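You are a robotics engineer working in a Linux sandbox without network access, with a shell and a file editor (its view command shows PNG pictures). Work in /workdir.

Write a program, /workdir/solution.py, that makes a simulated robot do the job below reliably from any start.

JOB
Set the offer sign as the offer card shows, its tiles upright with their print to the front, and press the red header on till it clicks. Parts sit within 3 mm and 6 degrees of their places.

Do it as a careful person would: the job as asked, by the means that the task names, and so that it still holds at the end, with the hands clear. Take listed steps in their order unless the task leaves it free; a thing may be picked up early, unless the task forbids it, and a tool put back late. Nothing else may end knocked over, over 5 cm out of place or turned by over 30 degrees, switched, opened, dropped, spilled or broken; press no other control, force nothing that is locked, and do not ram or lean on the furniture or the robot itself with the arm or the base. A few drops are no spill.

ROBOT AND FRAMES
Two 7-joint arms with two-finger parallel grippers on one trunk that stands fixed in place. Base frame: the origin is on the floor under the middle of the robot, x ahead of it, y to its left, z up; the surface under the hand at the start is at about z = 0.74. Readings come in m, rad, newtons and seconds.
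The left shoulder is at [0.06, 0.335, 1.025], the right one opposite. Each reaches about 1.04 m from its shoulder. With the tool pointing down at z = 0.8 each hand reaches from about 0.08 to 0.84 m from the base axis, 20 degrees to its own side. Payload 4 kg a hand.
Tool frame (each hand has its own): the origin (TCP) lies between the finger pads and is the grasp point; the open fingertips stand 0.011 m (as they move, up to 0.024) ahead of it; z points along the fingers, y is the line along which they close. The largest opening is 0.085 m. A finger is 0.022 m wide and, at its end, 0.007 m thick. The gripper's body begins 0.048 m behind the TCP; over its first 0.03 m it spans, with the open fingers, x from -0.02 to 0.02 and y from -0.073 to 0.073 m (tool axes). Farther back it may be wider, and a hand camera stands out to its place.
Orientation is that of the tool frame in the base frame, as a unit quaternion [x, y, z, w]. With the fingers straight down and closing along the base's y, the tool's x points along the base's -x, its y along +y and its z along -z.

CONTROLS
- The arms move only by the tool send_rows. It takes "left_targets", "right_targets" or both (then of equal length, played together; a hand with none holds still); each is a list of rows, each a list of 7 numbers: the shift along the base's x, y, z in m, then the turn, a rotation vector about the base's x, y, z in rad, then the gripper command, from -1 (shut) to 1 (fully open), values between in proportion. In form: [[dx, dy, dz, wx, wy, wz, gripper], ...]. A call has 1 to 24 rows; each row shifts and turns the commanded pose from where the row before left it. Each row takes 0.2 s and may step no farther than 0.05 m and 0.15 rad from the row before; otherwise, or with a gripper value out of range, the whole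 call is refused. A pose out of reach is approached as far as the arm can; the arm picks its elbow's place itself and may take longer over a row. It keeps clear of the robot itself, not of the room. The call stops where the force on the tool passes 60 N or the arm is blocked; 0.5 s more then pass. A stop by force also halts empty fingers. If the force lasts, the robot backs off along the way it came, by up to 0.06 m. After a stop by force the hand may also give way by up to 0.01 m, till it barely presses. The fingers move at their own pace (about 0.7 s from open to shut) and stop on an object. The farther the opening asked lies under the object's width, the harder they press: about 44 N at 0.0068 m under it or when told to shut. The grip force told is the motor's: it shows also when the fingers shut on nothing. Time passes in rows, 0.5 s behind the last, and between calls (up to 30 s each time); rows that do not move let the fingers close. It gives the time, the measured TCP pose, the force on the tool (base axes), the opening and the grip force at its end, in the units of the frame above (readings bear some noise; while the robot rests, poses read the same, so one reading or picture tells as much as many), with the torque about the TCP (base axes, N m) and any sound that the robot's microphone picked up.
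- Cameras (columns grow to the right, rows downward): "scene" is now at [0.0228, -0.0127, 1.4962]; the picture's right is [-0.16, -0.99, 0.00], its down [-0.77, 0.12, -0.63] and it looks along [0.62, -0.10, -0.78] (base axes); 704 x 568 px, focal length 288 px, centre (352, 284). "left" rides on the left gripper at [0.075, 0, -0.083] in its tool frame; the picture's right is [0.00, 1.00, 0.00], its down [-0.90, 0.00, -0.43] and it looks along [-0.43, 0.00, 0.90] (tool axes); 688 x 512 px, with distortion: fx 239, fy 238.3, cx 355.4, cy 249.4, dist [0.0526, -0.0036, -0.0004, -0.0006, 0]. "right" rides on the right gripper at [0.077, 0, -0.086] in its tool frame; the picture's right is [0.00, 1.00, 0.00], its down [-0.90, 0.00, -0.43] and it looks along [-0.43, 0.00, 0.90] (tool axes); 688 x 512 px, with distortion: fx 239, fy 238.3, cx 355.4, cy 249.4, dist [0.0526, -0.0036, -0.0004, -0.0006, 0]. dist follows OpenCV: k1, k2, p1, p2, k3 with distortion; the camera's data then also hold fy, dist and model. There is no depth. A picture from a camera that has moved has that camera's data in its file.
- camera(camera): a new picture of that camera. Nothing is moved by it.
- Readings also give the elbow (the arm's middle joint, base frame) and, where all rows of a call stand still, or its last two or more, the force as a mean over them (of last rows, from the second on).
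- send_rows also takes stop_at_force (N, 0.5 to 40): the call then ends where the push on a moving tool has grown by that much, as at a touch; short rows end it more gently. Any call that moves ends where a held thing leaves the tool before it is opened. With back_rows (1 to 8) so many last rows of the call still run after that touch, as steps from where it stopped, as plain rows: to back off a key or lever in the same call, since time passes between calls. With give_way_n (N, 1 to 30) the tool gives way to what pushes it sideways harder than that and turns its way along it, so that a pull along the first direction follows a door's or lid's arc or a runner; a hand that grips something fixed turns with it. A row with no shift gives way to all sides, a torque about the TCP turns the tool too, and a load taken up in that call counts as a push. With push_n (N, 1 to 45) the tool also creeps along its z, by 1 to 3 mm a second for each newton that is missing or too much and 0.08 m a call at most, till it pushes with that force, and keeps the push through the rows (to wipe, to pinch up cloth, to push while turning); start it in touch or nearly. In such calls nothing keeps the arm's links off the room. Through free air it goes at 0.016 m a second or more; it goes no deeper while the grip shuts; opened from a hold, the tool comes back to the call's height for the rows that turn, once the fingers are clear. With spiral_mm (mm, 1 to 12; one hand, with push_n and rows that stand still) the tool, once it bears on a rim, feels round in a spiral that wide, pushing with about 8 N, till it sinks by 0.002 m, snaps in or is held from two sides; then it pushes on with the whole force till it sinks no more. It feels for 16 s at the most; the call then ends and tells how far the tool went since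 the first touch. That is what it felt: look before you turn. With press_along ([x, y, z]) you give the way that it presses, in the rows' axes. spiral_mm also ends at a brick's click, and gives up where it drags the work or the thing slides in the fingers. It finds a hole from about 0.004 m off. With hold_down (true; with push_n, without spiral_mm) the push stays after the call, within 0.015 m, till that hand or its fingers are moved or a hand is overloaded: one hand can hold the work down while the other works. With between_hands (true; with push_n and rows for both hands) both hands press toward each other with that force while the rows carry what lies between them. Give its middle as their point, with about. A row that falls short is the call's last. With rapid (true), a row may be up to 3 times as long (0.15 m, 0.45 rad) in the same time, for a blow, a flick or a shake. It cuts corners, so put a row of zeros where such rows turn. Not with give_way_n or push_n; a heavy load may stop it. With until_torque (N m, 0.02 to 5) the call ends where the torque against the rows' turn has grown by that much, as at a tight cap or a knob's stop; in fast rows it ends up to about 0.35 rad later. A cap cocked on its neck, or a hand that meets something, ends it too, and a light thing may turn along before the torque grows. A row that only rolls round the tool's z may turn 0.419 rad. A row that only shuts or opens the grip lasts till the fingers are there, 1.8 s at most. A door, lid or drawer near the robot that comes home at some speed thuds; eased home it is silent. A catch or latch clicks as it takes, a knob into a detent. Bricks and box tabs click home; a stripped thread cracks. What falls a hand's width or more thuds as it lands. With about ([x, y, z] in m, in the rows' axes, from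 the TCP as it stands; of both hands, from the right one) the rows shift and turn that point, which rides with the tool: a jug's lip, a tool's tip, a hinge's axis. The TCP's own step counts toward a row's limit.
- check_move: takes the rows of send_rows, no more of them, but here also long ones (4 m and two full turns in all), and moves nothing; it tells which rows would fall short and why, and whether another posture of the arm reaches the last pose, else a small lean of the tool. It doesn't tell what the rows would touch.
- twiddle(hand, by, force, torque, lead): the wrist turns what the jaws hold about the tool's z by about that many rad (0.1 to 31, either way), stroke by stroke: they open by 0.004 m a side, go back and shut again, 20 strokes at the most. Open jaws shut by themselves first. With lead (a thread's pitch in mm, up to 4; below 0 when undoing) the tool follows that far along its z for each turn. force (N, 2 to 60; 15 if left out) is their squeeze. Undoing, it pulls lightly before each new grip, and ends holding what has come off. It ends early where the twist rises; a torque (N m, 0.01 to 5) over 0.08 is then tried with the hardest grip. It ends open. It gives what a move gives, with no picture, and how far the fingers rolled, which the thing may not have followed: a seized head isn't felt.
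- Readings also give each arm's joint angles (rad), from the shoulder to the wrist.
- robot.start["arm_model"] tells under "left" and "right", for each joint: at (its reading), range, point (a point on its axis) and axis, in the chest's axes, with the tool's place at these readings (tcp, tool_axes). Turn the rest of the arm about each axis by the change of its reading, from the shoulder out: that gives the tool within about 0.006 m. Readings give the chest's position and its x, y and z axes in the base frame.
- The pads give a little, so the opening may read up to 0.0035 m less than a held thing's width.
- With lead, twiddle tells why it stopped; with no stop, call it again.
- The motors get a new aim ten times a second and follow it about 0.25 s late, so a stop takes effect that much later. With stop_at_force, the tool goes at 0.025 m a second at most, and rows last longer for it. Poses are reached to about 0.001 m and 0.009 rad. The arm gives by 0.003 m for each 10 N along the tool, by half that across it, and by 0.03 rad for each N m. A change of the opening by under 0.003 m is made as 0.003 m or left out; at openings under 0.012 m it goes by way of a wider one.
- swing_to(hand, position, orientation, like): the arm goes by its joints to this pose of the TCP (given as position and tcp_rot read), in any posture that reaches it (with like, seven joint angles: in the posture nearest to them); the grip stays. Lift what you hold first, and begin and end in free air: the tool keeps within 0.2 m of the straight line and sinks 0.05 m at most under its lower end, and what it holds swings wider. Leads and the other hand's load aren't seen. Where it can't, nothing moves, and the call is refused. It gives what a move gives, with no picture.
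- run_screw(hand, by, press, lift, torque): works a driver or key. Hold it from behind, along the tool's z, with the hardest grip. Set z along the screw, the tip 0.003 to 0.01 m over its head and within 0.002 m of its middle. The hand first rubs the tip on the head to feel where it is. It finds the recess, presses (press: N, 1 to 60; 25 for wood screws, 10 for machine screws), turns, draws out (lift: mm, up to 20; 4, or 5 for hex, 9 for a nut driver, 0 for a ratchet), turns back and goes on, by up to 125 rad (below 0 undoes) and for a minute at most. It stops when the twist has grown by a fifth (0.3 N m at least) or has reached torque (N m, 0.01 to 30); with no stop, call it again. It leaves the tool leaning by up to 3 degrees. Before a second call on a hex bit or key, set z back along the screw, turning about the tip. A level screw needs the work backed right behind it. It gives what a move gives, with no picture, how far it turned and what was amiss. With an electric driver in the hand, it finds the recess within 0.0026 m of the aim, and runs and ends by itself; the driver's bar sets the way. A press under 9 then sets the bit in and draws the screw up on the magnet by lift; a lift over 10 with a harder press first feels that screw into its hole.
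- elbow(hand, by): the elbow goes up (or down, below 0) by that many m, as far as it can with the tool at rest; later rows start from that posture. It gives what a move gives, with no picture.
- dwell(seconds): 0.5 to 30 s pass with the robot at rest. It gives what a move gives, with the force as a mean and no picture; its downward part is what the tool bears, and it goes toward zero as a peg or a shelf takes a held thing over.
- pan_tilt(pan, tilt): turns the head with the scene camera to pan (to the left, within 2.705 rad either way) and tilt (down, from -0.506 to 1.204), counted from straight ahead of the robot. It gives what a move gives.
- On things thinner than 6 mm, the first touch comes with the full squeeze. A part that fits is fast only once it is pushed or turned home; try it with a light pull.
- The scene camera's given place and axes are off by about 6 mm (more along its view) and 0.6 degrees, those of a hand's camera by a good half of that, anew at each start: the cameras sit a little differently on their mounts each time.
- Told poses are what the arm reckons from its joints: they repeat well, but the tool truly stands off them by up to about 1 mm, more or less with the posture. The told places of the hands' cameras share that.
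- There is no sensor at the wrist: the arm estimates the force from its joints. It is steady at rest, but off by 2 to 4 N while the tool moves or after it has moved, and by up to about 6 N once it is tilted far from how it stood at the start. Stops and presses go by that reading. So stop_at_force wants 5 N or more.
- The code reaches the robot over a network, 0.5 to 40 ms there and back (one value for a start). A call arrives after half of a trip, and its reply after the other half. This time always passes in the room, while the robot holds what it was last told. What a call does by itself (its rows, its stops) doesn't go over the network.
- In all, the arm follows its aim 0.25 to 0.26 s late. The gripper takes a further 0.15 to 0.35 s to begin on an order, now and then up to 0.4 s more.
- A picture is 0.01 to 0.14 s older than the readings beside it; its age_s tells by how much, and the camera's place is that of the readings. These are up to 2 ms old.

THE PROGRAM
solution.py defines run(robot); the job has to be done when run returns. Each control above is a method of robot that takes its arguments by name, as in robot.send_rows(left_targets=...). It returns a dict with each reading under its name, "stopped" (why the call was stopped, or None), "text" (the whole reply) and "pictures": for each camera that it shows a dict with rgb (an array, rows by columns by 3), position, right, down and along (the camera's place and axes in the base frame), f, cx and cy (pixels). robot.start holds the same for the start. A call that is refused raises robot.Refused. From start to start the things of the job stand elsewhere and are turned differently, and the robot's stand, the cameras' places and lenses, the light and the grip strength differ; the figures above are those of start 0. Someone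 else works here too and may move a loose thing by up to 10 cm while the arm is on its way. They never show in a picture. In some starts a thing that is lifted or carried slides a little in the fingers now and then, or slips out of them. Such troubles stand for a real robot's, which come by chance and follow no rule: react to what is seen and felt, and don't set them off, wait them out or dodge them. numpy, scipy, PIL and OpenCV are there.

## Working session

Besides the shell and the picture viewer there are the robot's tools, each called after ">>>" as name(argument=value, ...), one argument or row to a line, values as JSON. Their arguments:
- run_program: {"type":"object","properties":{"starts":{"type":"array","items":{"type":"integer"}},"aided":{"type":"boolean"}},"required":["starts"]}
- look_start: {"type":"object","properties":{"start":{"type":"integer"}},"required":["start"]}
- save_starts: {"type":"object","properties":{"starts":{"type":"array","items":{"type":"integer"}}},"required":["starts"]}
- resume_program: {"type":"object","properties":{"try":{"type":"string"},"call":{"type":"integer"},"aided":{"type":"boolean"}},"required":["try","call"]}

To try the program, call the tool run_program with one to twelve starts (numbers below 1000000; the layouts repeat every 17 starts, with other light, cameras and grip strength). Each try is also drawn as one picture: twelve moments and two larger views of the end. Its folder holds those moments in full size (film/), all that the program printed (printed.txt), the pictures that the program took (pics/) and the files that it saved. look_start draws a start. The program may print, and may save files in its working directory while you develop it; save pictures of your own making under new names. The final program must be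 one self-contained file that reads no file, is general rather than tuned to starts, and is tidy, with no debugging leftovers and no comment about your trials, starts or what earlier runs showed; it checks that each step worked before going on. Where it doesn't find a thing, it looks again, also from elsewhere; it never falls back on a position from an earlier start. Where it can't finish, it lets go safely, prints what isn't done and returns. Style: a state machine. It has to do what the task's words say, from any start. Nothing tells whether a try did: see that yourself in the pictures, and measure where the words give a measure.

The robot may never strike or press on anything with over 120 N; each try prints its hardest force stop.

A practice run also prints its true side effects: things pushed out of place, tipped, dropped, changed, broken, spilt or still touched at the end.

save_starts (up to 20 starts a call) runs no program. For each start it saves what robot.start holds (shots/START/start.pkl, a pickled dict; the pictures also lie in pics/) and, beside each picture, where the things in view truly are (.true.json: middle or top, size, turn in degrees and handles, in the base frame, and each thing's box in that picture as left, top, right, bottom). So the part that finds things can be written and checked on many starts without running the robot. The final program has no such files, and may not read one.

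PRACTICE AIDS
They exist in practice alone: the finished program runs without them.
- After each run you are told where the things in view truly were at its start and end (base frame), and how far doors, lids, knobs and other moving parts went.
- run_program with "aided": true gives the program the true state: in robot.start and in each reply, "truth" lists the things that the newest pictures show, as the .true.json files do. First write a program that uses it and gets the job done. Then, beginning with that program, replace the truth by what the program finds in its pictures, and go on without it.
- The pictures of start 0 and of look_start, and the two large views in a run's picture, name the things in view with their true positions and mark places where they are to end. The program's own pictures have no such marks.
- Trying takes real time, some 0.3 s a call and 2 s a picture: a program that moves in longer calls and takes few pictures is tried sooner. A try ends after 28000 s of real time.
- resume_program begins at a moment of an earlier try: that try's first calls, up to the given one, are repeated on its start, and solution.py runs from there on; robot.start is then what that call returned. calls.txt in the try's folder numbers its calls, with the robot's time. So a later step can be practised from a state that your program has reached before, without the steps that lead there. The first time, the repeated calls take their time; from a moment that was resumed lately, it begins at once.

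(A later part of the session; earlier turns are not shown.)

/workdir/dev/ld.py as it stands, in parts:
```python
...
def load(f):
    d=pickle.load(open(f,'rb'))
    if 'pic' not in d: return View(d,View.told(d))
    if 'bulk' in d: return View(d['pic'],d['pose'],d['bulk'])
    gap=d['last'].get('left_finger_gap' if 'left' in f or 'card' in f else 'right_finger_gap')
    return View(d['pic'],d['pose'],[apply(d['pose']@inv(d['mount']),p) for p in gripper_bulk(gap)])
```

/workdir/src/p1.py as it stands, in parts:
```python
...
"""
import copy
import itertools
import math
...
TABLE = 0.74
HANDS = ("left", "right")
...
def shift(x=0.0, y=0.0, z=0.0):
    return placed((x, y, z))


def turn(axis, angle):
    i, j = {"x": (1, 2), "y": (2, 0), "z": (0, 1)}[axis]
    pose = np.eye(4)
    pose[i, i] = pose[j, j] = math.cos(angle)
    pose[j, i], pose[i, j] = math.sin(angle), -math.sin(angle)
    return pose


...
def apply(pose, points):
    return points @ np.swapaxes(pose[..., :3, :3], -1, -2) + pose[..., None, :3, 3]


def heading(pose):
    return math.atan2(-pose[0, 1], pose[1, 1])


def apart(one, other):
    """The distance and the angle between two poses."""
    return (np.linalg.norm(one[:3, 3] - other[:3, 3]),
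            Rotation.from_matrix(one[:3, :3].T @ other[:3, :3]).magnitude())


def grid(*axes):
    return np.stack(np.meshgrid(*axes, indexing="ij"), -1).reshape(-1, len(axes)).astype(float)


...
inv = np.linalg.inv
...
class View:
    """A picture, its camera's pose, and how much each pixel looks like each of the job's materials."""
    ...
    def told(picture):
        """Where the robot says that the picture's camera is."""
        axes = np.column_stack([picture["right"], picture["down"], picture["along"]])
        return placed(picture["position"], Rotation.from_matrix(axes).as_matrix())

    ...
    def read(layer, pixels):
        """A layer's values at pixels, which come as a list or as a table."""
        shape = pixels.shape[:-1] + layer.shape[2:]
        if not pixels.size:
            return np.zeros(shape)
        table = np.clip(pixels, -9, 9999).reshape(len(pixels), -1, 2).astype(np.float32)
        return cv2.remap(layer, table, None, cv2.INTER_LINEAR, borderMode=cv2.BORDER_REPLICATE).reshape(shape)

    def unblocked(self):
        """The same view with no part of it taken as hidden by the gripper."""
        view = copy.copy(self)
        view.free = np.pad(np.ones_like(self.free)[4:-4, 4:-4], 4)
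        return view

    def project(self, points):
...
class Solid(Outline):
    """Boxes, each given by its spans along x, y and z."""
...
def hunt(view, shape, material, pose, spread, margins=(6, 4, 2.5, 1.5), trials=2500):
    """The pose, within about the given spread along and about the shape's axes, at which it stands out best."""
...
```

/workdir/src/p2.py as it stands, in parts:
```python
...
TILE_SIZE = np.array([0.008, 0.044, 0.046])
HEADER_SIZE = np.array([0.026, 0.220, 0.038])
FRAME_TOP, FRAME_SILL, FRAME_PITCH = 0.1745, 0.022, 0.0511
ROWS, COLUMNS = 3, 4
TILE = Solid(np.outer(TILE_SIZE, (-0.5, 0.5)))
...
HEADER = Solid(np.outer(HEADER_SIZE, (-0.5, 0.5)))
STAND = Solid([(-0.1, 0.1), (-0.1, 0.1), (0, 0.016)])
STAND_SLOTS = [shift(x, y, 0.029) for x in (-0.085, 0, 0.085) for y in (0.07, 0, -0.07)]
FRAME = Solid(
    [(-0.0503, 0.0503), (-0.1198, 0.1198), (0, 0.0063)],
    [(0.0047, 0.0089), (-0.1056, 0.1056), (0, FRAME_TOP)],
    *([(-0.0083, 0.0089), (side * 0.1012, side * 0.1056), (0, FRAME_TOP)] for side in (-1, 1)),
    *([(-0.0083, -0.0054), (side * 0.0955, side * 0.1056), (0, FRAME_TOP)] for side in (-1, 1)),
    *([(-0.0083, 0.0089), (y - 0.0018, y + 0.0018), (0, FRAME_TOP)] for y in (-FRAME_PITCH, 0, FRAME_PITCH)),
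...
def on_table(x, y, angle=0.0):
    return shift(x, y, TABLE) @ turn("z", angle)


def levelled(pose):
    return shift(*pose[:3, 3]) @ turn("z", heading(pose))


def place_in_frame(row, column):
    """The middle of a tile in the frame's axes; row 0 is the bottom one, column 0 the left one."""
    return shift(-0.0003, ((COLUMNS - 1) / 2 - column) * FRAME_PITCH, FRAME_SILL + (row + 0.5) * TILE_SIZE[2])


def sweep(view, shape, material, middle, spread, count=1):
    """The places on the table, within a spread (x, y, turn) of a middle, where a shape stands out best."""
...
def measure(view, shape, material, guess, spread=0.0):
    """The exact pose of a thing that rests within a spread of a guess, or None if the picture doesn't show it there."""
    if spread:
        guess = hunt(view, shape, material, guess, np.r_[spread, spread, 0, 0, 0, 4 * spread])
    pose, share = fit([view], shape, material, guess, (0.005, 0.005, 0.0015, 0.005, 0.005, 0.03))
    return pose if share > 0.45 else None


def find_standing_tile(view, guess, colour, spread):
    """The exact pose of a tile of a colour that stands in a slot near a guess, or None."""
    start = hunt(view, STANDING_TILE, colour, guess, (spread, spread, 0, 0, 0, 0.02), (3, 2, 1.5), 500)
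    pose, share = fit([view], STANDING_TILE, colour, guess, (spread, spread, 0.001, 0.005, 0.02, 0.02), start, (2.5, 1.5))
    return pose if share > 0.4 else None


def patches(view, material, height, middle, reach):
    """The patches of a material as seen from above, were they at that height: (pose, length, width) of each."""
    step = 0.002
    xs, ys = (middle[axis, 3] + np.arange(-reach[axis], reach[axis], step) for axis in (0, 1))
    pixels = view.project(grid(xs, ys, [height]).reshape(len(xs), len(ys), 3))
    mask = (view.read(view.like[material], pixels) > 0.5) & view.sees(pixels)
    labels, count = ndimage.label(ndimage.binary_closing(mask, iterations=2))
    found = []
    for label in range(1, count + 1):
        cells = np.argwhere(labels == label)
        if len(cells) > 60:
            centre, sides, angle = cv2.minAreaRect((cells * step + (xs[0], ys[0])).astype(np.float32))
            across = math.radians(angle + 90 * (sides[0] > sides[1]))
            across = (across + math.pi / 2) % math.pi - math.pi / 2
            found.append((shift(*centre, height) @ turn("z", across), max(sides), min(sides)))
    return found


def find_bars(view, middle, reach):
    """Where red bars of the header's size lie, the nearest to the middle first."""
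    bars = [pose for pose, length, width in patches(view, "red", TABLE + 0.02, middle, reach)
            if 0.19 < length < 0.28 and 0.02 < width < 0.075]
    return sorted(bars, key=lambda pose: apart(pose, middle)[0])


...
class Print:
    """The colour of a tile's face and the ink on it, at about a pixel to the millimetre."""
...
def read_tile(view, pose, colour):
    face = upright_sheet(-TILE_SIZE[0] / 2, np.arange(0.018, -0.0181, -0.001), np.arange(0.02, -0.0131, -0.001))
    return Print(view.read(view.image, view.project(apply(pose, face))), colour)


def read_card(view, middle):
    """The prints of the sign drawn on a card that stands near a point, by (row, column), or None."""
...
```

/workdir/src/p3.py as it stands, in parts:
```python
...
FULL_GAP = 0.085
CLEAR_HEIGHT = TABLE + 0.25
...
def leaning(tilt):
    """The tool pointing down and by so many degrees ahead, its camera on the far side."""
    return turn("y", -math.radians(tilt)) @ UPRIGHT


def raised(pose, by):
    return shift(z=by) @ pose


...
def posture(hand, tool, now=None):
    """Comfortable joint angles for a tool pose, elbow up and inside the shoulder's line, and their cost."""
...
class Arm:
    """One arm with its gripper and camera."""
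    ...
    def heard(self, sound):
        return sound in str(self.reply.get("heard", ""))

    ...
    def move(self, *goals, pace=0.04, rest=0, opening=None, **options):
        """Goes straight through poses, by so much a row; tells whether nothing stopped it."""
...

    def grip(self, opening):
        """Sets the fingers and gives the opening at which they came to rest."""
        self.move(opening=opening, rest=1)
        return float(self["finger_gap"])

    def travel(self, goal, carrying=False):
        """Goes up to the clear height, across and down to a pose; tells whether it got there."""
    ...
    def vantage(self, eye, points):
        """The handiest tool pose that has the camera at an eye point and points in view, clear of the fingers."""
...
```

View /workdir/pics/a.png

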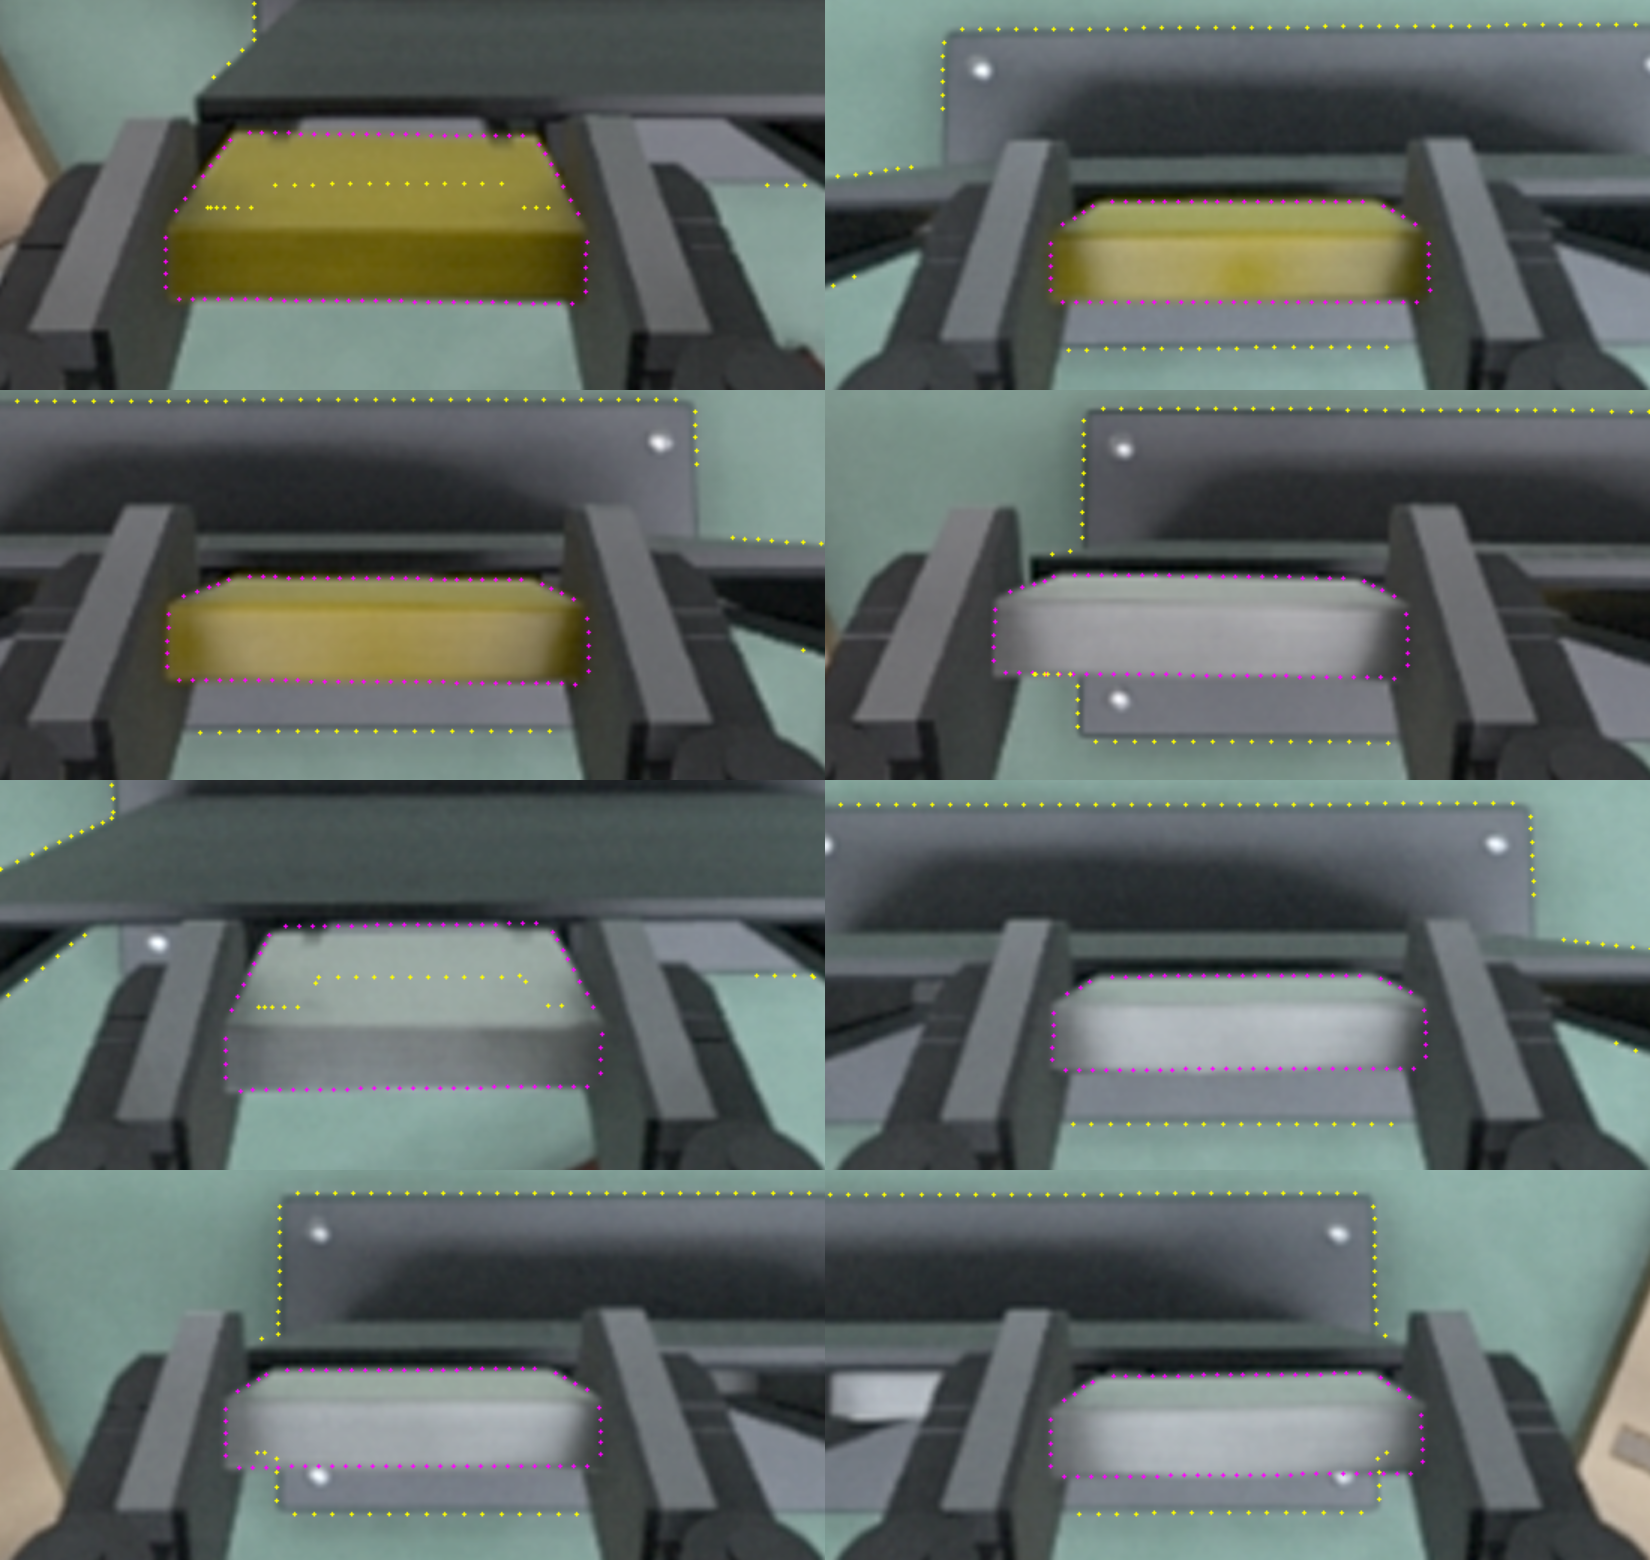

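```bash
cd /workdir && ls runs/005_start0 | head -100 | tr '\n' ' ' && echo && ls runs/007_start0 runs/007_start0/film && cat dev/e3.py dev/base.py && cat runs/007_start0/printed.txt | head -20 && cat shots/0/pics/000_scene.true.json | head -c 2500
```

```text
calls.txt film film.png pics printed.txt solution.py x01_scene.pkl x01_scene.png x02_over_left.pkl x02_over_left.png x03_over_right.pkl x03_over_right.png x04_hover_right.pkl x04_hover_right.png x05_at_right.pkl x05_at_right.png x06_held_right.pkl x06_held_right.png x07_above_right.pkl x07_above_right.png x08_in_right.pkl x08_in_right.png x09_check_right.pkl x09_check_right.png x10_hover_left.pkl x10_hover_left.png x11_at_left.pkl x11_at_left.png x12_held_left.pkl x12_held_left.png x13_above_left.pkl x13_above_left.png x14_in_left.pkl x14_in_left.png x15_check_left.pkl x15_check_left.png x16_hover_right.pkl x16_hover_right.png x17_at_right.pkl x17_at_right.png x18_held_right.pkl x18_held_right.png x19_above_right.pkl x19_above_right.png x20_in_right.pkl x20_in_right.png x21_check_right.pkl x21_check_right.png x22_hover_left.pkl x22_hover_left.png x23_at_left.pkl x23_at_left.png x24_held_left.pkl x24_held_left.png x25_above_left.pkl x25_above_left.png x26_in_left.pkl x26_in_left.png x27_check_left.pkl x27_check_left.png x28_hover_right.pkl x28_hover_right.png x29_at_right.pkl x29_at_right.png x30_held_right.pkl x30_held_right.png x31_above_right.pkl x31_above_right.png x32_in_right.pkl x32_in_right.png x33_check_right.pkl x33_check_right.png x34_hover_left.pkl x34_hover_left.png x35_at_left.pkl x35_at_left.png x36_held_left.pkl x36_held_left.png x37_above_left.pkl x37_above_left.png x38_in_left.pkl x38_in_left.png x39_check_left.pkl x39_check_left.png x40_hover_left.pkl x40_hover_left.png x41_at_left.pkl x41_at_left.png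 x42_held_left.pkl x42_held_left.png x43_above_left.pkl x43_above_left.png x44_in_left.pkl x44_in_left.png x45_check_left.pkl x45_check_left.png x46_hover_right.pkl x46_hover_right.png x47_at_right.pkl x47_at_right.png 
runs/007_start0:
calls.txt
card.pkl
film
film.png
over_left.pkl
over_right.pkl
pics
printed.txt
scene.pkl
solution.py
stand_left.pkl
stand_right.pkl

runs/007_start0/film:
00_0s.png
01_9s.png
02_17s.png
03_23s.png
04_36s.png
05_41s.png
06_54s.png
07_59s.png
08_70s.png
09_76s.png
10_86s.png
11_90s.png
def G(w): return w/.0425-1
def run(robot):
    b=Bot(robot)
    th={t['name']:t for t in robot.start['truth']}
    F=np.array([.6707,-.1098,.915])
    swing(b,'left',[.48,.3,1.1],T(25)); swing(b,'right',[.48,-.4,1.1],T(25))
    print(b.last['text'])
    b.look('scene','scene'); b.look('left','over_left'); b.look('right','over_right')
    for h,name,col in (('right','rupee tile',0),('left','figure seven tile',1),('right','figure nine tile',2),('left','stroke tile',3),('right','letter o tile',0),('left','letter n tile',1),('left','letter l tile',2),('right','letter y tile',3),('left','letter d tile',0),('right','letter i tile',1),('right','letter p tile',2),('left','letter s tile',3)):
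        t=th[name]; yaw=t['yaw']+90; tilt=20 if t['centre'][0]<.56 else 32
        R=T(tilt,yaw); g=np.array(t['centre'])+[0,0,.017]-R@[0,0,.01]
        swing(b,h,g+[0,0,.07],R); b.move(h,g+[0,0,.05],R,g=G(.06)); b.look(h,'hover_'+h)
        b.move(h,g,R,step=.015); b.look(h,'at_'+h)
        b.move(h,g=-1); print(b.last[h+'_grip_force'])
        b.move(h,g+[0,0,.03],R,step=.01); b.move(h,g+[0,0,.2],R); b.look(h,'held_'+h)
        R=T(tilt,0); s=F+[0,(1.5-col)*.0513,.04]-R@[0,0,.01]
        swing(b,h,s+[0,0,.04],R); b.move(h,s+[0,0,.008],R); b.move(h,s+[0,0,.008],R); b.look(h,'above_'+h)
        r=b.move(h,s-[0,0,.02],R,step=.005,stop_at_force=8); b.look(h,'in_'+h)
        b.move(h,g=G(.058)); print([l for l in b.last['text'].split('\n') if 'sound' in l or 'hear' in l or 'micro' in l], [k for k in b.last if 'left' not in k and 'right' not in k])
        b.move(h,s+[0,0,.03],R)
        swing(b,h,[.55,.2 if h=='left' else -.35,1.02],T(40,-25 if h=='left' else 25)); b.look(h,'check_'+h)
    b.look('scene','scene')
import math, time, pickle
import numpy as np, cv2
from scipy.spatial.transform import Rotation as Rot
DOWN = np.array([[-1.,0,0],[0,1,0],[0,0,-1]])
def rz(a): return Rot.from_rotvec([0,0,a]).as_matrix()
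def ry(a): return Rot.from_rotvec([0,a,0]).as_matrix()
def rx(a): return Rot.from_rotvec([a,0,0]).as_matrix()
D=math.radians
class Bot:
    def __init__(s, robot):
        s.r=robot; s.last=robot.start; s.g={'left':1.,'right':1.}; s.n=0
    def pose(s,h):
        return np.array(s.last[h+'_position']), Rot.from_quat(s.last[h+'_tcp_rot']).as_matrix()
    def move(s,h,p=None,R=None,g=None,step=0.04,turn=0.12,**kw):
        p0,R0=s.pose(h)
        p=p0 if p is None else np.array(p,float); R=R0 if R is None else R
        if g is not None: s.g[h]=g
        d=p-p0; w=Rot.from_matrix(R@R0.T).as_rotvec()
        n=max(1,math.ceil(np.linalg.norm(d)/step),math.ceil(np.linalg.norm(w)/turn))
        rows=[[*(d/n),*(w/n),s.g[h]] for _ in range(n)]
        while rows:
            t=time.time()
            s.last=s.r.send_rows(**{h+'_targets':[[float(x) for x in r] for r in rows[:24]]},**kw); rows=rows[24:]
            p1,R1=s.pose(h)
            print('move',h,np.round(p,4),'->',p1,'ang',round(float(np.linalg.norm(Rot.from_matrix(R@R1.T).as_rotvec())),4),'F',s.last[h+'_force'],'gap',s.last[h+'_finger_gap'],s.last['stopped'],list(s.last.get('pictures',{})),'t',s.last['time'],round(time.time()-t,1))
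            if s.last['stopped']: break
        return s.last
    def look(s,c,name):
        t=time.time()
        r=s.r.camera(camera=c); pic=r['pictures'][c]
        s.n+=1
        cv2.imwrite(f'x{s.n:02d}_{name}.png',pic['rgb'][:,:,::-1])
        pickle.dump({'pic':dict(pic),'last':{k:v for k,v in s.last.items() if k!='pictures'}},open(f'x{s.n:02d}_{name}.pkl','wb'))
        print('look',c,name,round(time.time()-t,1))
        return pic
TOP=rz(math.pi)@DOWN
def T(tilt,yaw=0,roll=0): return rz(D(yaw))@rx(D(roll))@ry(D(-tilt))@TOP
def flip(b):
    rows={}
    for h,sg in (('left',1),('right',-1)):
        rows[h+'_targets']=[[0,0,0,0,0,sg*math.pi/8,1.]]*8
    b.last=b.r.send_rows(**rows)
    print(b.last['text'])
cal True True [ 0.813  0.099  0.74   1.862 -0.042  0.773 -0.061] 9.5
cal True True [ 0.705  0.101  0.887  1.871 -0.204  0.784  0.276] 17.3
[[0.669, -0.103, -0.019], [0.646, 0.202, 0.433], [0.608, -0.376, -0.444], [0.507, -0.067, 0.464]]
card [0.6277 0.2012 0.9533] [0.5   0.    0.866] [ 0.866 -0.    -0.5  ] True [ 0.614  0.497  0.284  2.243 -0.417 -0.609  0.042] [0.2279 0.2179 1.394 ] 23.1
True
stand [0.5656 0.166  0.9219] [-0.6954 -0.3214 -0.6428] [ 0.5835  0.2697 -0.766 ] True [0.684 0.496 0.051 1.923 1.087 0.661 1.19 ] [0.219  0.2079 1.395 ] 30.1
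True [ 0.888  0.099  0.822  1.869 -0.052  0.766 -0.054] 36.9
stand [ 0.5154 -0.3352  0.9228] [-0.6917  0.3292 -0.6428] [ 0.5804 -0.2762 -0.766 ] True [0.393 0.293 0.134 2.299 1.587 0.401 0.949] [ 0.1752 -0.288   1.427 ] 42.7
True [-0.052  0.089  0.049  1.852 -0.066  0.768  0.14 ] 49.6
0 0 [ 0.3 -0.6 -0.3] 5.0
1 1 [ 0.3 -0.5  0.1] 5.0
0 2 [0.2 0.3 0.6] 5.0
1 0 [-0.  -0.7 -0.3] 3.5
0 1 [ 0.3 -0.2  0.5] 5.0
1 2 [0.2 0.  0.2] 5.0
0 0 [ 0.2 -0.3 -0.5] 5.0
1 1 [-0.1  0.6  0.1] 3.5
0 2 [-0.2  0.2 -0.4] 5.0
1 0 [-0.2 -0.5 -0.8] 5.0
0 1 [-0.1  0.1 -0.2] 5.0
{"time_s": 0.0, "things": [{"name": "letter n tile", "centre": [0.535, 0.218, 0.769], "size": [0.044, 0.008, 0.046], "yaw": -65.0, "tilt": 0, "foot_top_z": [0.746, 0.792], "box": [236, 307, 255, 322]}, {"name": "figure seven tile", "centre": [0.565, 0.155, 0.769], "size": [0.044, 0.008, 0.046], "yaw": -65.0, "tilt": 0, "foot_top_z": [0.746, 0.792], "box": [259, 297, 276, 312]}, {"name": "letter s tile", "centre": [0.595, 0.092, 0.769], "size": [0.044, 0.008, 0.046], "yaw": -65.0, "tilt": 0, "foot_top_z": [0.746, 0.792], "box": [281, 287, 296, 302]}, {"name": "stroke tile", "centre": [0.612, 0.255, 0.769], "size": [0.044, 0.008, 0.046], "yaw": -65.0, "tilt": 0, "foot_top_z": [0.746, 0.792], "box": [226, 288, 244, 303]}, {"name": "letter d tile", "centre": [0.672, 0.128, 0.769], "size": [0.044, 0.008, 0.046], "yaw": -65.0, "tilt": 0, "foot_top_z": [0.746, 0.792], "box": [269, 270, 284, 284]}, {"name": "letter l tile", "centre": [0.688, 0.291, 0.769], "size": [0.044, 0.008, 0.046], "yaw": -65.0, "tilt": 0, "foot_top_z": [0.746, 0.792], "box": [217, 271, 235, 285]}, {"name": "letter p tile", "centre": [0.557, -0.287, 0.769], "size": [0.044, 0.008, 0.046], "yaw": -114.0, "tilt": 0, "foot_top_z": [0.746, 0.792], "box": [400, 284, 416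, 296]}, {"name": "letter y tile", "centre": [0.528, -0.351, 0.769], "size": [0.044, 0.008, 0.046], "yaw": -114.0, "tilt": 0, "foot_top_z": [0.746, 0.792], "box": [422, 289, 439, 301]}, {"name": "rupee tile", "centre": [0.499, -0.414, 0.769], "size": [0.044, 0.008, 0.046], "yaw": -114.0, "tilt": 0, "foot_top_z": [0.746, 0.792], "box": [444, 294, 462, 306]}, {"name": "letter i tile", "centre": [0.634, -0.322, 0.769], "size": [0.044, 0.008, 0.046], "yaw": -114.0, "tilt": 0, "foot_top_z": [0.746, 0.792], "box": [405, 265, 420, 276]}, {"name": "figure nine tile", "centre": [0.605, -0.386, 0.769], "size": [0.044, 0.008, 0.046], "yaw": -114.0, "tilt": 0, "foot_top_z": [0.746, 0.792], "box": [425, 269, 441, 281]}, {"name": "letter o tile", "centre": [0.576, -0.449, 0.769], "size": [0.044, 0.008, 0.046], "yaw": -114.0, "tilt": 0, "foot_top_z": [0.746, 0.792], "box": [446, 274, 463, 285]}, {"name": "red sign header", "centre": [0.505, -0.072, 0.759], "size": [0.22, 0.026, 0.038], "yaw": -63.0, "tilt": 0, "foot_top_z": [0.74, 0.778], "box": [310, 291, 375, 338]}, {"name": "figure six tile", "centre": [0.642, 0.192, 0.769], "size": [0.044, 0.008, 0.046], "yaw": -65.0, "tilt": 0, "foot_top_z": [0.746, 0.792], "box": [248, 279, 265, 293]}, {"name
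```

View /workdir/start0/pics/000_scene.png

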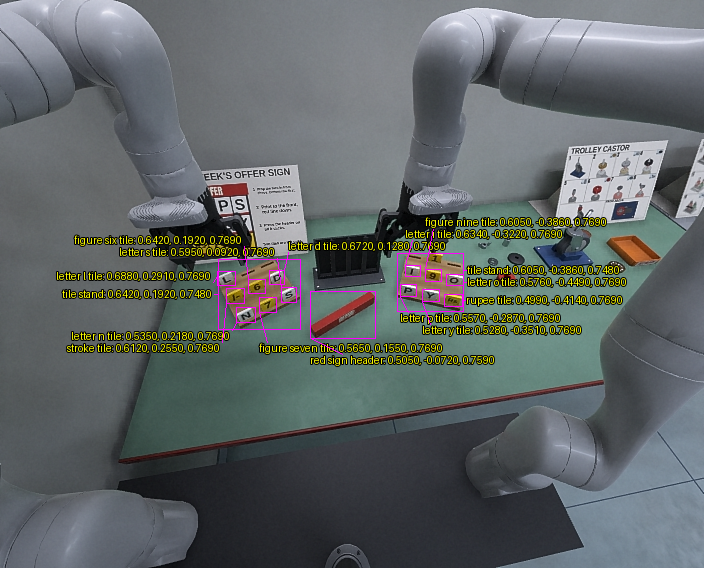

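```bash
cd /workdir && cat > src/p4.py <<'EOF'


# ---------------------------------------------------------------- the job

SIDES = {"left": 1, "right": -1}
PLACES = list(itertools.product(range(ROWS), range(COLUMNS)))
TILE_OPENING, TILE_LOOSE, HEADER_OPENING = 0.062, 0.056, 0.055
NUDGES = [(0, 0), (1, 0), (-1, 0), (0, 1), (0, -1), (1, 1), (-1, -1), (1, -1), (-1, 1)]


class Unfinished(Exception):
    """The job can't go on."""


def tile_grip(tilt):
    """The tool in a tile's axes, holding its side edges near the top."""
    return shift(z=0.017) @ leaning(tilt) @ shift(z=-0.01)


def header_grip(side, tilt, along):
    """The tool in the header's axes, holding its faces and leaning over one end."""
    return shift(0, side * along, 0.011) @ turn("z", -side * math.pi / 2) @ leaning(tilt) @ shift(z=-0.003)


class Job:
    """The state machine: each state is a method that does one step, checks it and gives the next state."""

    def __init__(self, robot):
        self.robot = robot
        self.arms = {hand: Arm(robot, hand) for hand in HANDS}
        self.arm = None
        self.frame, self.stands, self.header = None, {}, None
        self.card, self.sources = None, {}
        self.open_places = list(PLACES)
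        self.held = None
        self.visits = collections.Counter()

    # ------------------------------------------------------------ getting about and looking

    def park(self, arm):
        middle = 0 if self.frame is None else self.frame[1, 3]
        pose = shift(0.5, middle + 0.31 * SIDES[arm.hand], 1.05) @ leaning(25)
        if apart(arm.aim, pose)[0] > 0.01:
            arm.travel(pose)

    def use(self, hand):
        """Gives an arm to work with, once the other one is out of its way."""
        for other in self.arms.values():
            if other.hand != hand:
                self.park(other)
        self.arm = self.arms[hand]
        return self.arm

    def nearest_hand(self, pose):
        return "left" if pose[1, 3] > 0 else "right"

    def scene(self):
        for arm in self.arms.values():
            self.park(arm)
        picture = self.robot.camera(camera="scene")["pictures"]["scene"]
        return View(picture, View.told(picture))

    def lookouts(self, hand, middle):
        """Pictures of the table round a point, from one place after another."""
        arm = self.use(hand)
        for back, inward, height in ((0.13, 0, 1.05), (0.2, 0.08, 1.1), (0.07, -0.05, 1.13)):
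            x, y = np.clip(middle[0, 3] - back, 0.33, 0.65), middle[1, 3] - inward * SIDES[hand]
            arm.travel(shift(x, y, height) @ leaning(25))
            yield arm.look()

    def search(self, hand, shape, material, middle, spread):
        """The exact pose of a thing that is on the table within a spread of a middle, or None."""
        for view in self.lookouts(hand, middle):
            for guess in sweep(view, shape, material, middle, spread):
                pose = measure(view, shape, material, guess)
                if pose is not None:
                    return on_table(*pose[:2, 3], heading(pose))
        return None

    def seen_frame(self, view):
        """The frame as one picture shows it, so that what is held can be lined up with it there; or None."""
        pose, share = fit([view], FRAME, "dark", self.frame, (0.005, 0.005, 0.0015, 0.005, 0.005, 0.01), reaches=(6, 4, 2.5, 1.5))
        return pose if share > 0.45 else None

    def view_front(self, arm):
        arm.move(raised(arm.aim, max(0, CLEAR_HEIGHT - arm.aim[2, 3])),
                 self.frame @ shift(-0.18, 0.04 * SIDES[arm.hand], CLEAR_HEIGHT - TABLE) @ leaning(33))
        return arm.look()

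    # ------------------------------------------------------------ states: finding and reading

    def calibrate(self):
        for hand, arm in self.arms.items():
            self.park(arm)
            if not arm.calibrate(self.robot.start["pictures"][hand]):
                arm.calibrate(arm.look().picture)
        return self.survey

    def survey(self):
        view, ahead = self.scene(), on_table(0.7, 0)
        frames = sweep(view, FRAME, "dark", ahead, (0.22, 0.33, 0.4))
        stands = sweep(view, STAND, "wood", ahead, (0.3, 0.6, 0.78), 2)
        middle, spread = (frames[0], (0.045, 0.045, 0.13)) if frames else (ahead, (0.22, 0.33, 0.4))
        self.frame = self.search(self.nearest_hand(middle), FRAME, "dark", middle, spread)
        if self.frame is None:
            self.robot.pan_tilt(pan=0, tilt=0.85)
            return self.survey
        for hand, side in SIDES.items():
            beside = [stand for stand in stands if side * (stand[1, 3] - self.frame[1, 3]) > 0]
            self.stands[hand] = beside[0] if beside else self.frame @ shift(-0.05, 0.3 * side)
        return self.read_offer

    def read_offer(self):
        for hand, back, height in (("left", 0.08, 1.07), ("left", 0.16, 1.03), ("right", 0.08, 1.07), ("left", 0.03, 1.1)):
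            arm, x, y = self.use(hand), self.frame[0, 3], self.frame[1, 3] + 0.3 * SIDES[hand]
            middle = np.array([x + 0.22, y, TABLE + 0.13])
            tool = arm.vantage(np.array([x - back, y, height]), middle + grid([0], (-0.18, 0.18), (-0.12, 0.11)))
            if tool is not None and arm.travel(tool):
                self.card = read_card(arm.look(), middle)
                if self.card:
                    return self.read_tiles
        raise Unfinished("the offer card can't be read")

    def read_tiles(self):
        attempt, prints = self.visits["read_tiles", len(self.open_places)] - 1, {}
        for hand in HANDS:
            stand = self.locate_stand(hand)
            eye = (stand @ shift(-0.21 + 0.02 * attempt, 0.03 * NUDGES[attempt][0], 0.2))[:3, 3]
            tool = self.arm.vantage(eye, apply(stand, grid((-0.1, 0.1), (-0.1, 0.1), (0, 0.05))))
            if tool is None or not self.arm.travel(tool):
                continue
            view = self.arm.look()
            for slot, colour in itertools.product(range(len(STAND_SLOTS)), ("white", "yellow")):
                pose = find_standing_tile(view, stand @ STAND_SLOTS[slot], colour, 0.01)
                if pose is not None:
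                    prints[hand, slot] = read_tile(view, pose, colour)
        if len(prints) < len(self.open_places):
            return self.read_tiles
        likeness = np.array([[tile.likeness(self.card[place]) for tile in prints.values()] for place in self.open_places])
        places, tiles = linear_sum_assignment(-likeness)
        if likeness[places, tiles].min() < 0.78:
            return self.read_tiles
        self.sources = {self.open_places[place]: list(prints)[tile] for place, tile in zip(places, tiles)}
        return self.pick_tile

    def locate_stand(self, hand):
        stand = self.search(hand, STAND, "wood", self.stands[hand], (0.135, 0.135, 0.65))
        if stand is None:
            raise Unfinished(f"the {hand} tile stand isn't to be found")
        self.stands[hand] = stand
        return stand

    # ------------------------------------------------------------ states: the tiles

    def mouth(self, frame, column):
        """The middle of a column's opening at the top of the frame."""
        return levelled(frame @ shift(*place_in_frame(0, column)[:2, 3], FRAME_TOP))

    def seen_in_stand(self, view, hand, slot, colour):
        """The pose of the tile in a slot, or None unless both stand and tile are where they were."""
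        if measure(view, STAND, "wood", self.stands[hand]) is None:
            return None
        return find_standing_tile(view, self.stands[hand] @ STAND_SLOTS[slot], colour, 0.006)

    def pick_tile(self):
        place = self.open_places[0]
        (hand, slot), colour = self.sources[place], self.card[place].colour
        arm, tile = self.use(hand), self.stands[hand] @ STAND_SLOTS[slot]
        stops = tile, raised(tile, 0.2), raised(self.mouth(self.frame, place[1]), 0.04)
        grip = min((tile_grip(tilt) for tilt in (22, 26, 30, 33)),
                   key=lambda grip: sum(posture(hand, stop @ grip)[1] for stop in stops))
        arm.opening = TILE_OPENING
        arm.travel(raised(tile @ grip, 0.05))
        tile = self.seen_in_stand(arm.look(), hand, slot, colour)
        if tile is None:
            return self.find_stand
        tile = levelled(tile)
        if not arm.move(raised(tile @ grip, 0.035), tile @ grip, pace=0.01, stop_at_force=10):
            return self.find_stand
        seen = self.seen_in_stand(arm.look(), hand, slot, colour)
        if seen is None or apart(seen, tile)[0] > 0.006:
            return self.find_stand
        if abs(arm.grip(0) - TILE_SIZE[1]) > 0.004:
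            arm.grip(TILE_OPENING)
            return self.find_stand
        self.held = inv(arm.tool) @ levelled(seen)
        self.held[1, 3] = 0
        self.held[:3, :3] = inv(grip)[:3, :3]
        arm.move(raised(arm.aim, 0.025), pace=0.008)
        return self.carry_tile

    def find_stand(self):
        self.locate_stand(self.arm.hand)
        return self.pick_tile

    def holds(self, width):
        return abs(self.arm["finger_gap"] - width) < 0.004

    def carry_tile(self):
        above = raised(self.mouth(self.frame, self.open_places[0][1]), TILE_SIZE[2] / 2 + 0.016)
        self.arm.travel(above @ inv(self.held), carrying=True)
        return self.insert_tile if self.holds(TILE_SIZE[1]) else self.find_dropped_tile

    def insert_tile(self):
        arm, column = self.arm, self.open_places[0][1]
        for nudge in NUDGES[:1] + NUDGES:
            for _ in range(3):
                view = arm.look()
                frame, tile = self.seen_frame(view), find_held_tile(view, arm.tool @ self.held)
                if tile is not None:
                    self.held = inv(arm.tool) @ tile
                mouth = self.mouth(self.frame if frame is None else frame, column) @ shift(*0.0013 * np.array(nudge))
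                above = raised(mouth, TILE_SIZE[2] / 2 + 0.007) @ inv(self.held)
                distance, angle = apart(arm.tool, above)
                arm.move(above, pace=0.01)
                if distance < 0.004 and angle < 0.06:
                    break
            if not self.holds(TILE_SIZE[1]):
                return self.find_dropped_tile
            arm.move(raised(above, -0.026), pace=0.005, stop_at_force=8)
            if above[2, 3] - arm.tool[2, 3] > 0.019:
                arm.grip(TILE_LOOSE)
                return self.check_tile
            arm.move(raised(above, 0.003), pace=0.01)
        raise Unfinished("a tile doesn't go into the frame")

    def check_tile(self):
        place = self.open_places[0]
        view = self.view_front(self.arm)
        frame = self.seen_frame(view)
        if not shows_tile(view, (self.frame if frame is None else frame) @ place_in_frame(*place), self.card[place].colour):
            return self.find_dropped_tile
        self.open_places.pop(0)
        return self.pick_tile if self.open_places else self.find_header

    def find_dropped_tile(self):
        raise Unfinished("a tile was dropped")

    # ------------------------------------------------------------ states: the header

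    def find_header(self):
        middle = self.frame @ shift(-0.15) if self.header is None else self.header
        bars = find_bars(self.scene(), middle, (0.3, 0.5))
        middle = bars[0] if bars else middle
        for view in self.lookouts(self.nearest_hand(middle), middle):
            for bar in find_bars(view, middle, (0.3, 0.4)):
                self.header = measure_header(view, bar)
                if self.header is not None:
                    return self.pick_header if self.header[2, 2] > 0.9 else self.right_header
        raise Unfinished("the header isn't to be found")

    def right_header(self):
        raise Unfinished("the header lies on its side")

    def seat(self, frame):
        """The header's pose when it is home on the frame."""
        return levelled(frame @ shift(0.0003, 0, FRAME_TOP + HEADER_SIZE[2] / 2 - HEADER_SKIRT))

    def pick_header(self):
        header, seat = self.header, self.seat(self.frame)
        choices = []
        for hand, tilt, along in itertools.product(HANDS, (20, 30, 40, 50), (0, 0.025)):
            grip = header_grip(SIDES[hand], tilt, along)
            cost = sum(posture(hand, stop @ grip)[1] for stop in (header, raised(header, 0.22), seat, raised(seat, 0.03)))
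            choices.append((cost + tilt / 50 + 10 * along, hand, grip))
        _, hand, grip = min(choices, key=lambda choice: choice[0])
        arm = self.use(hand)
        arm.opening = HEADER_OPENING
        arm.travel(raised(header @ grip, 0.06))
        header = measure(arm.look(), HEADER, "red", header)
        if header is None:
            return self.find_header
        header = levelled(header)
        if not arm.move(raised(header @ grip, 0.035), header @ grip, pace=0.01, stop_at_force=10):
            return self.find_header
        header = measure(arm.look(), HEADER, "red", header)
        if header is None:
            return self.find_header
        if abs(arm.grip(0) - HEADER_SIZE[0]) > 0.004:
            arm.grip(HEADER_OPENING)
            return self.find_header
        self.held = inv(arm.tool) @ header
        arm.move(raised(arm.aim, 0.02), pace=0.008)
        return self.set_header

    def set_header(self):
        arm = self.arm
        for nudge in NUDGES[:1] + NUDGES:
            before = self.seat(self.frame) @ shift(-0.045, 0, HEADER_SKIRT + 0.015)
            arm.travel(before @ inv(self.held), carrying=True)
            if not self.holds(HEADER_SIZE[0]):
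                return self.find_header
            view = arm.look()
            header, share = fit([view], HEADER, "red", arm.tool @ self.held, (0.001, 0.008, 0.005, 0.08, 0.005, 0.01), reaches=(8, 4, 2.5, 1.5))
            if share > 0.45:
                self.held = inv(arm.tool) @ header
            frame = self.seen_frame(view)
            seated = self.seat(self.frame if frame is None else frame) @ shift(*0.0015 * np.array(nudge)) @ inv(self.held)
            arm.move(shift(-0.045, 0, HEADER_SKIRT + 0.012) @ seated, raised(seated, HEADER_SKIRT + 0.012), raised(seated, HEADER_SKIRT + 0.004), pace=0.015)
            arm.move(raised(seated, -0.004), pace=0.003, stop_at_force=10)
            if arm.tool[2, 3] - seated[2, 3] < HEADER_SKIRT - 0.004:
                arm.grip(HEADER_OPENING)
                arm.move(raised(arm.aim, 0.05))
                return self.press_header
        raise Unfinished("the header doesn't go onto the frame")

    def press_header(self):
        top = self.seat(self.frame) @ shift(z=HEADER_SIZE[2] / 2)
        arm = self.arm
        touch = top @ shift(z=0.006) @ leaning(33) @ shift(z=-0.024)
        arm.opening = 0
        arm.travel(raised(touch, 0.02))
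        arm.move(raised(touch, -0.005), pace=0.004, stop_at_force=8)
        for _ in range(14):
            arm.push(0.0015)
            if arm.heard("click") or np.linalg.norm(arm["force"]) > 50:
                break
        clicked = arm.heard("click")
        arm.move(raised(touch, 0.03), pace=0.01)
        arm.grip(FULL_GAP)
        return self.check_sign if clicked else self.press_header

    def check_sign(self):
        self.view_front(self.arm)
        return None

    # ------------------------------------------------------------ the machine

    def step(self, state):
        key = state.__name__, len(self.open_places)
        self.visits[key] += 1
        if self.visits[key] > 6:
            raise Unfinished(f"the step '{state.__name__}' keeps failing")
        return state()

    def run(self, state=None):
        state = state or self.calibrate
        try:
            while state:
                state = self.step(state)
            print("The sign is set and the header is on.")
        except (Unfinished, self.robot.Refused) as trouble:
            print(f"Not done: {trouble}; {len(self.open_places)} tiles are missing and the header isn't on.")
        for arm in self.arms.values():
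            self.park(arm)


def run(robot):
    Job(robot).run()
EOF
python3 - <<'EOF'
import re
p=open('/workdir/src/p1.py').read()
p=p.replace("import copy\n","import collections\nimport copy\n")
open('/workdir/src/p1.py','w').write(p)
p=open('/workdir/src/p2.py').read()
p=p.replace("FRAME_TOP, FRAME_SILL,","HEADER_SKIRT = 0.008\nFRAME_TOP, FRAME_SILL,")
p=p.replace('''def patches(view''','''def find_held_tile(view, expected):
    """The exact pose of a tile that is held by its side edges and may have slid between the fingers, or None."""
    view = view.unblocked()
    pose, share = fit([view], TILE, "any", expected, (0.002, 0.0005, 0.0005, 0.015, 0.03, 0.015), reaches=(3, 2, 1.5))
    if share < 0.6:
        start = hunt(view, TILE, "any", expected, (0.012, 0.001, 0.012, 0, 0.3, 0), (2, 1.5, 1.5, 1), 7000)
        pose, share = fit([view], TILE, "any", expected, (0.005, 0.0005, 0.005, 0.015, 0.1, 0.015), start, (2, 1.5))
    return pose if share > 0.5 else None


def shows_tile(view, pose, colour):
    """Whether the face of a tile of a colour is to be seen at a pose."""
    face = grid([-TILE_SIZE[0] / 2], np.linspace(-0.013, 0.013, 9), np.linspace(-0.016, 0.016, 9))
    return view.read(view.like[colour], view.project(apply(pose, face))).mean() > 0.3


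def measure_header(view, bar):
    """The header's exact pose, upright or on its side, where a red bar lies; or None."""
    fits = []
    for roll, height in ((0, HEADER_SIZE[2] / 2), (math.pi / 2, HEADER_SIZE[0] / 2)):
        guess = on_table(*bar[:2, 3], heading(bar)) @ shift(z=height)
        shape = Solid(np.outer(np.abs(turn("y", roll)[:3, :3]) @ HEADER_SIZE, (-0.5, 0.5)))
        guess = hunt(view, shape, "red", guess, (0.015, 0.015, 0, 0, 0, 0.06))
        pose, share = fit([view], shape, "red", guess, (0.005, 0.005, 0.0007, 0.005, 0.005, 0.03))
        fits.append((share, levelled(pose) @ turn("y", roll)))
    share, pose = max(fits, key=lambda found: found[0])
    return pose if share > 0.6 else None


def patches(view''')
open('/workdir/src/p2.py','w').write(p)
p=open('/workdir/src/p3.py').read()
p=p.replace('''    def grip(self, opening):''','''    def push(self, depth):
        """Aims lower by a depth, even if the tool can't follow."""
        row = [0, 0, -depth, 0, 0, 0, 2 * self.opening / FULL_GAP - 1]
        self.reply = self.robot.send_rows(**{f"{self.hand}_targets": [row]})
        self.aim = self.tool if self.reply["stopped"] else raised(self.aim, -depth)

    def grip(self, opening):''')
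open('/workdir/src/p3.py','w').write(p)
EOF
cat > dev/hook.py <<'EOF'


# ======== DEV HOOK
import pickle, sys, os, time, traceback, base64, zlib
np.set_printoptions(precision=4,suppress=True,linewidth=200)
LOG=open('log.txt','w')
def log(*a):
    print(*a,file=LOG); LOG.flush()
def vec(T): return np.r_[T[:3,3],Rotation.from_matrix(T[:3,:3]).as_rotvec()]
class Spy:
    def __init__(s,robot): s._r=robot; s.n=0; s.start=robot.start; s.Refused=robot.Refused; s.t=0; s.notes=[]; s.state=''
    def __getattr__(s,name):
        f=getattr(s._r,name)
        def call(**kw):
            s.n+=1
            try: r=f(**kw)
            except s.Refused as e:
                log(f'  #{s.n}',name,'REFUSED',str(e)[:150]); raise
            s.t=r.get('time',s.t)
            hs=[h for h in HANDS if h+'_targets' in kw or kw.get('hand')==h]
            if name!='camera':
                log(f'  #{s.n}',name,{k:(len(v) if 'targets' in k else v) for k,v in kw.items() if k not in('position','orientation','like','hand')},'t',s.t,*[(h[0],r[h+'_position'],'F',r[h+'_force'],'gap',r[h+'_finger_gap'],'elb',np.round(r[h+'_elbow'],2).tolist()) for h in hs if h+'_position' in r],r.get('stopped') or '',r.get('heard') or '')
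                if r.get('stopped') and not kw.get('stop_at_force'): s.notes.append(f"#{s.n} {s.state}: {r['stopped'][:30]}")
            if r.get('heard'): s.notes.append(f"#{s.n} {s.state}: {str(r['heard'])[:30]}") if 'check' not in s.state else 0
            if 'truth' in r: s.truth=r['truth']
            return r
        return call
_look=Arm.look
def look(self):
    v=_look(self); r=self.robot
    d={'pic':{k:x for k,x in v.picture.items() if k!='rgb'},'pose':v.pose,'hand':self.hand,'gap':float(self['finger_gap']),'tool':self.tool,'mount':self.mount,'truth':getattr(r,'truth',None),'job':snapshot(JOB)}
    name=f'v{r.n:03d}_{r.state}_{self.hand[0]}'
    pickle.dump(d,open(name+'.pkl','wb')); cv2.imwrite(name+'.png',v.picture['rgb'][:,:,::-1]); log(f'  #{r.n} look',name)
    return v
Arm.look=look
_fit=fit
def fit(views,shape,material,pose,slack,start=None,reaches=(4,2.5,1.5)):
    p,q=_fit(views,shape,material,pose,slack,start,reaches)
    if JOB.robot.state!='read_tiles' or shape is STAND: log('    fit',next((k for k,v in globals().items() if v is shape),'?'),material,round(q,2),(vec(inv(pose)@p)*1000).round(1),'at',p[:3,3])
    return p,q
def snapshot(job):
    d={k:v for k,v in job.__dict__.items() if k not in('robot','arms','arm','card')}
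    d['card']=job.card and {k:v.__dict__ for k,v in job.card.items()}
    d['arm']=job.arm and job.arm.hand
    d['arms']={h:{k:v for k,v in a.__dict__.items() if k not in('robot','reply')} for h,a in job.arms.items()}
    return d
_step=Job.step
def step(self,state):
    r=self.robot; r.state=state.__name__
    log('STATE',r.state,'after call',r.n,'t',r.t,'open',len(self.open_places))
    pickle.dump((r.state,snapshot(self)),open(f's{r.n:03d}_{r.state}.pkl','wb'))
    nxt=_step(self,state)
    if self.visits[state.__name__,len(self.open_places)]>1: r.notes.append(f'again {state.__name__}/{len(self.open_places)}')
    return DIVERT(self,nxt) if nxt else None
Job.step=step
DIVERT=lambda job,nxt:nxt
RESUME=None
def run(robot):
    global JOB
    spy=Spy(robot); state=None
    if RESUME:
        spy.n,name,d=pickle.loads(zlib.decompress(base64.b64decode(RESUME)))
        JOB=job=Job.__new__(Job); job.__dict__.update(d); job.robot=spy; job.arms={}
        reply=robot.send_rows(**{h+'_targets':[[0]*6+[2*d['arms'][h]['opening']/FULL_GAP-1]] for h in HANDS}); spy.n+=1
        for h in HANDS:
            a=Arm.__new__(Arm); a.__dict__.update(d['arms'][h]); a.robot=spy; a.reply=reply; job.arms[h]=a
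        job.arm=job.arms.get(d['arm'])
        for k,v in (d['card'] or {}).items():
            p=Print.__new__(Print); p.__dict__.update(v); job.card[k]=p
        state=getattr(job,name); job.visits.clear()
    else: JOB=job=Job(spy)
    if state:
        first=[state]; job.calibrate=state
    try: job.run()
    except Exception: traceback.print_exc(file=sys.stdout)
    print('t',spy.t,'calls',spy.n,'cpu',round(time.process_time()),'; '.join(spy.notes)[:700])
EOF
cat > dev/build.py <<'EOF'
import sys,glob,pickle,base64,zlib,os
# usage: build.py final | dev [extra.py] [resume=runs/X/sNNN_state.pkl[:state]]
s=''.join(open(f).read() for f in sorted(glob.glob('/workdir/src/p*.py')))
if sys.argv[1]!='final':
    s+=open('/workdir/dev/hook.py').read()
    for a in sys.argv[2:]:
        if a.startswith('resume='):
            f,_,st=a[7:].partition(':'); name,d=pickle.load(open(f,'rb')); n=int(os.path.basename(f)[1:].split('_')[0])
            s+='\nRESUME=%r\n'%base64.b64encode(zlib.compress(pickle.dumps((n,st or name,d)))).decode(); print('resume at call',n,st or name)
        else: s+='\n'+open(a).read()
compile(s,'solution.py','exec'); open('/workdir/solution.py','w').write(s); print(len(s.split('\n')),'lines')
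EOF
python3 dev/build.py dev
```

```text
1075 lines
```

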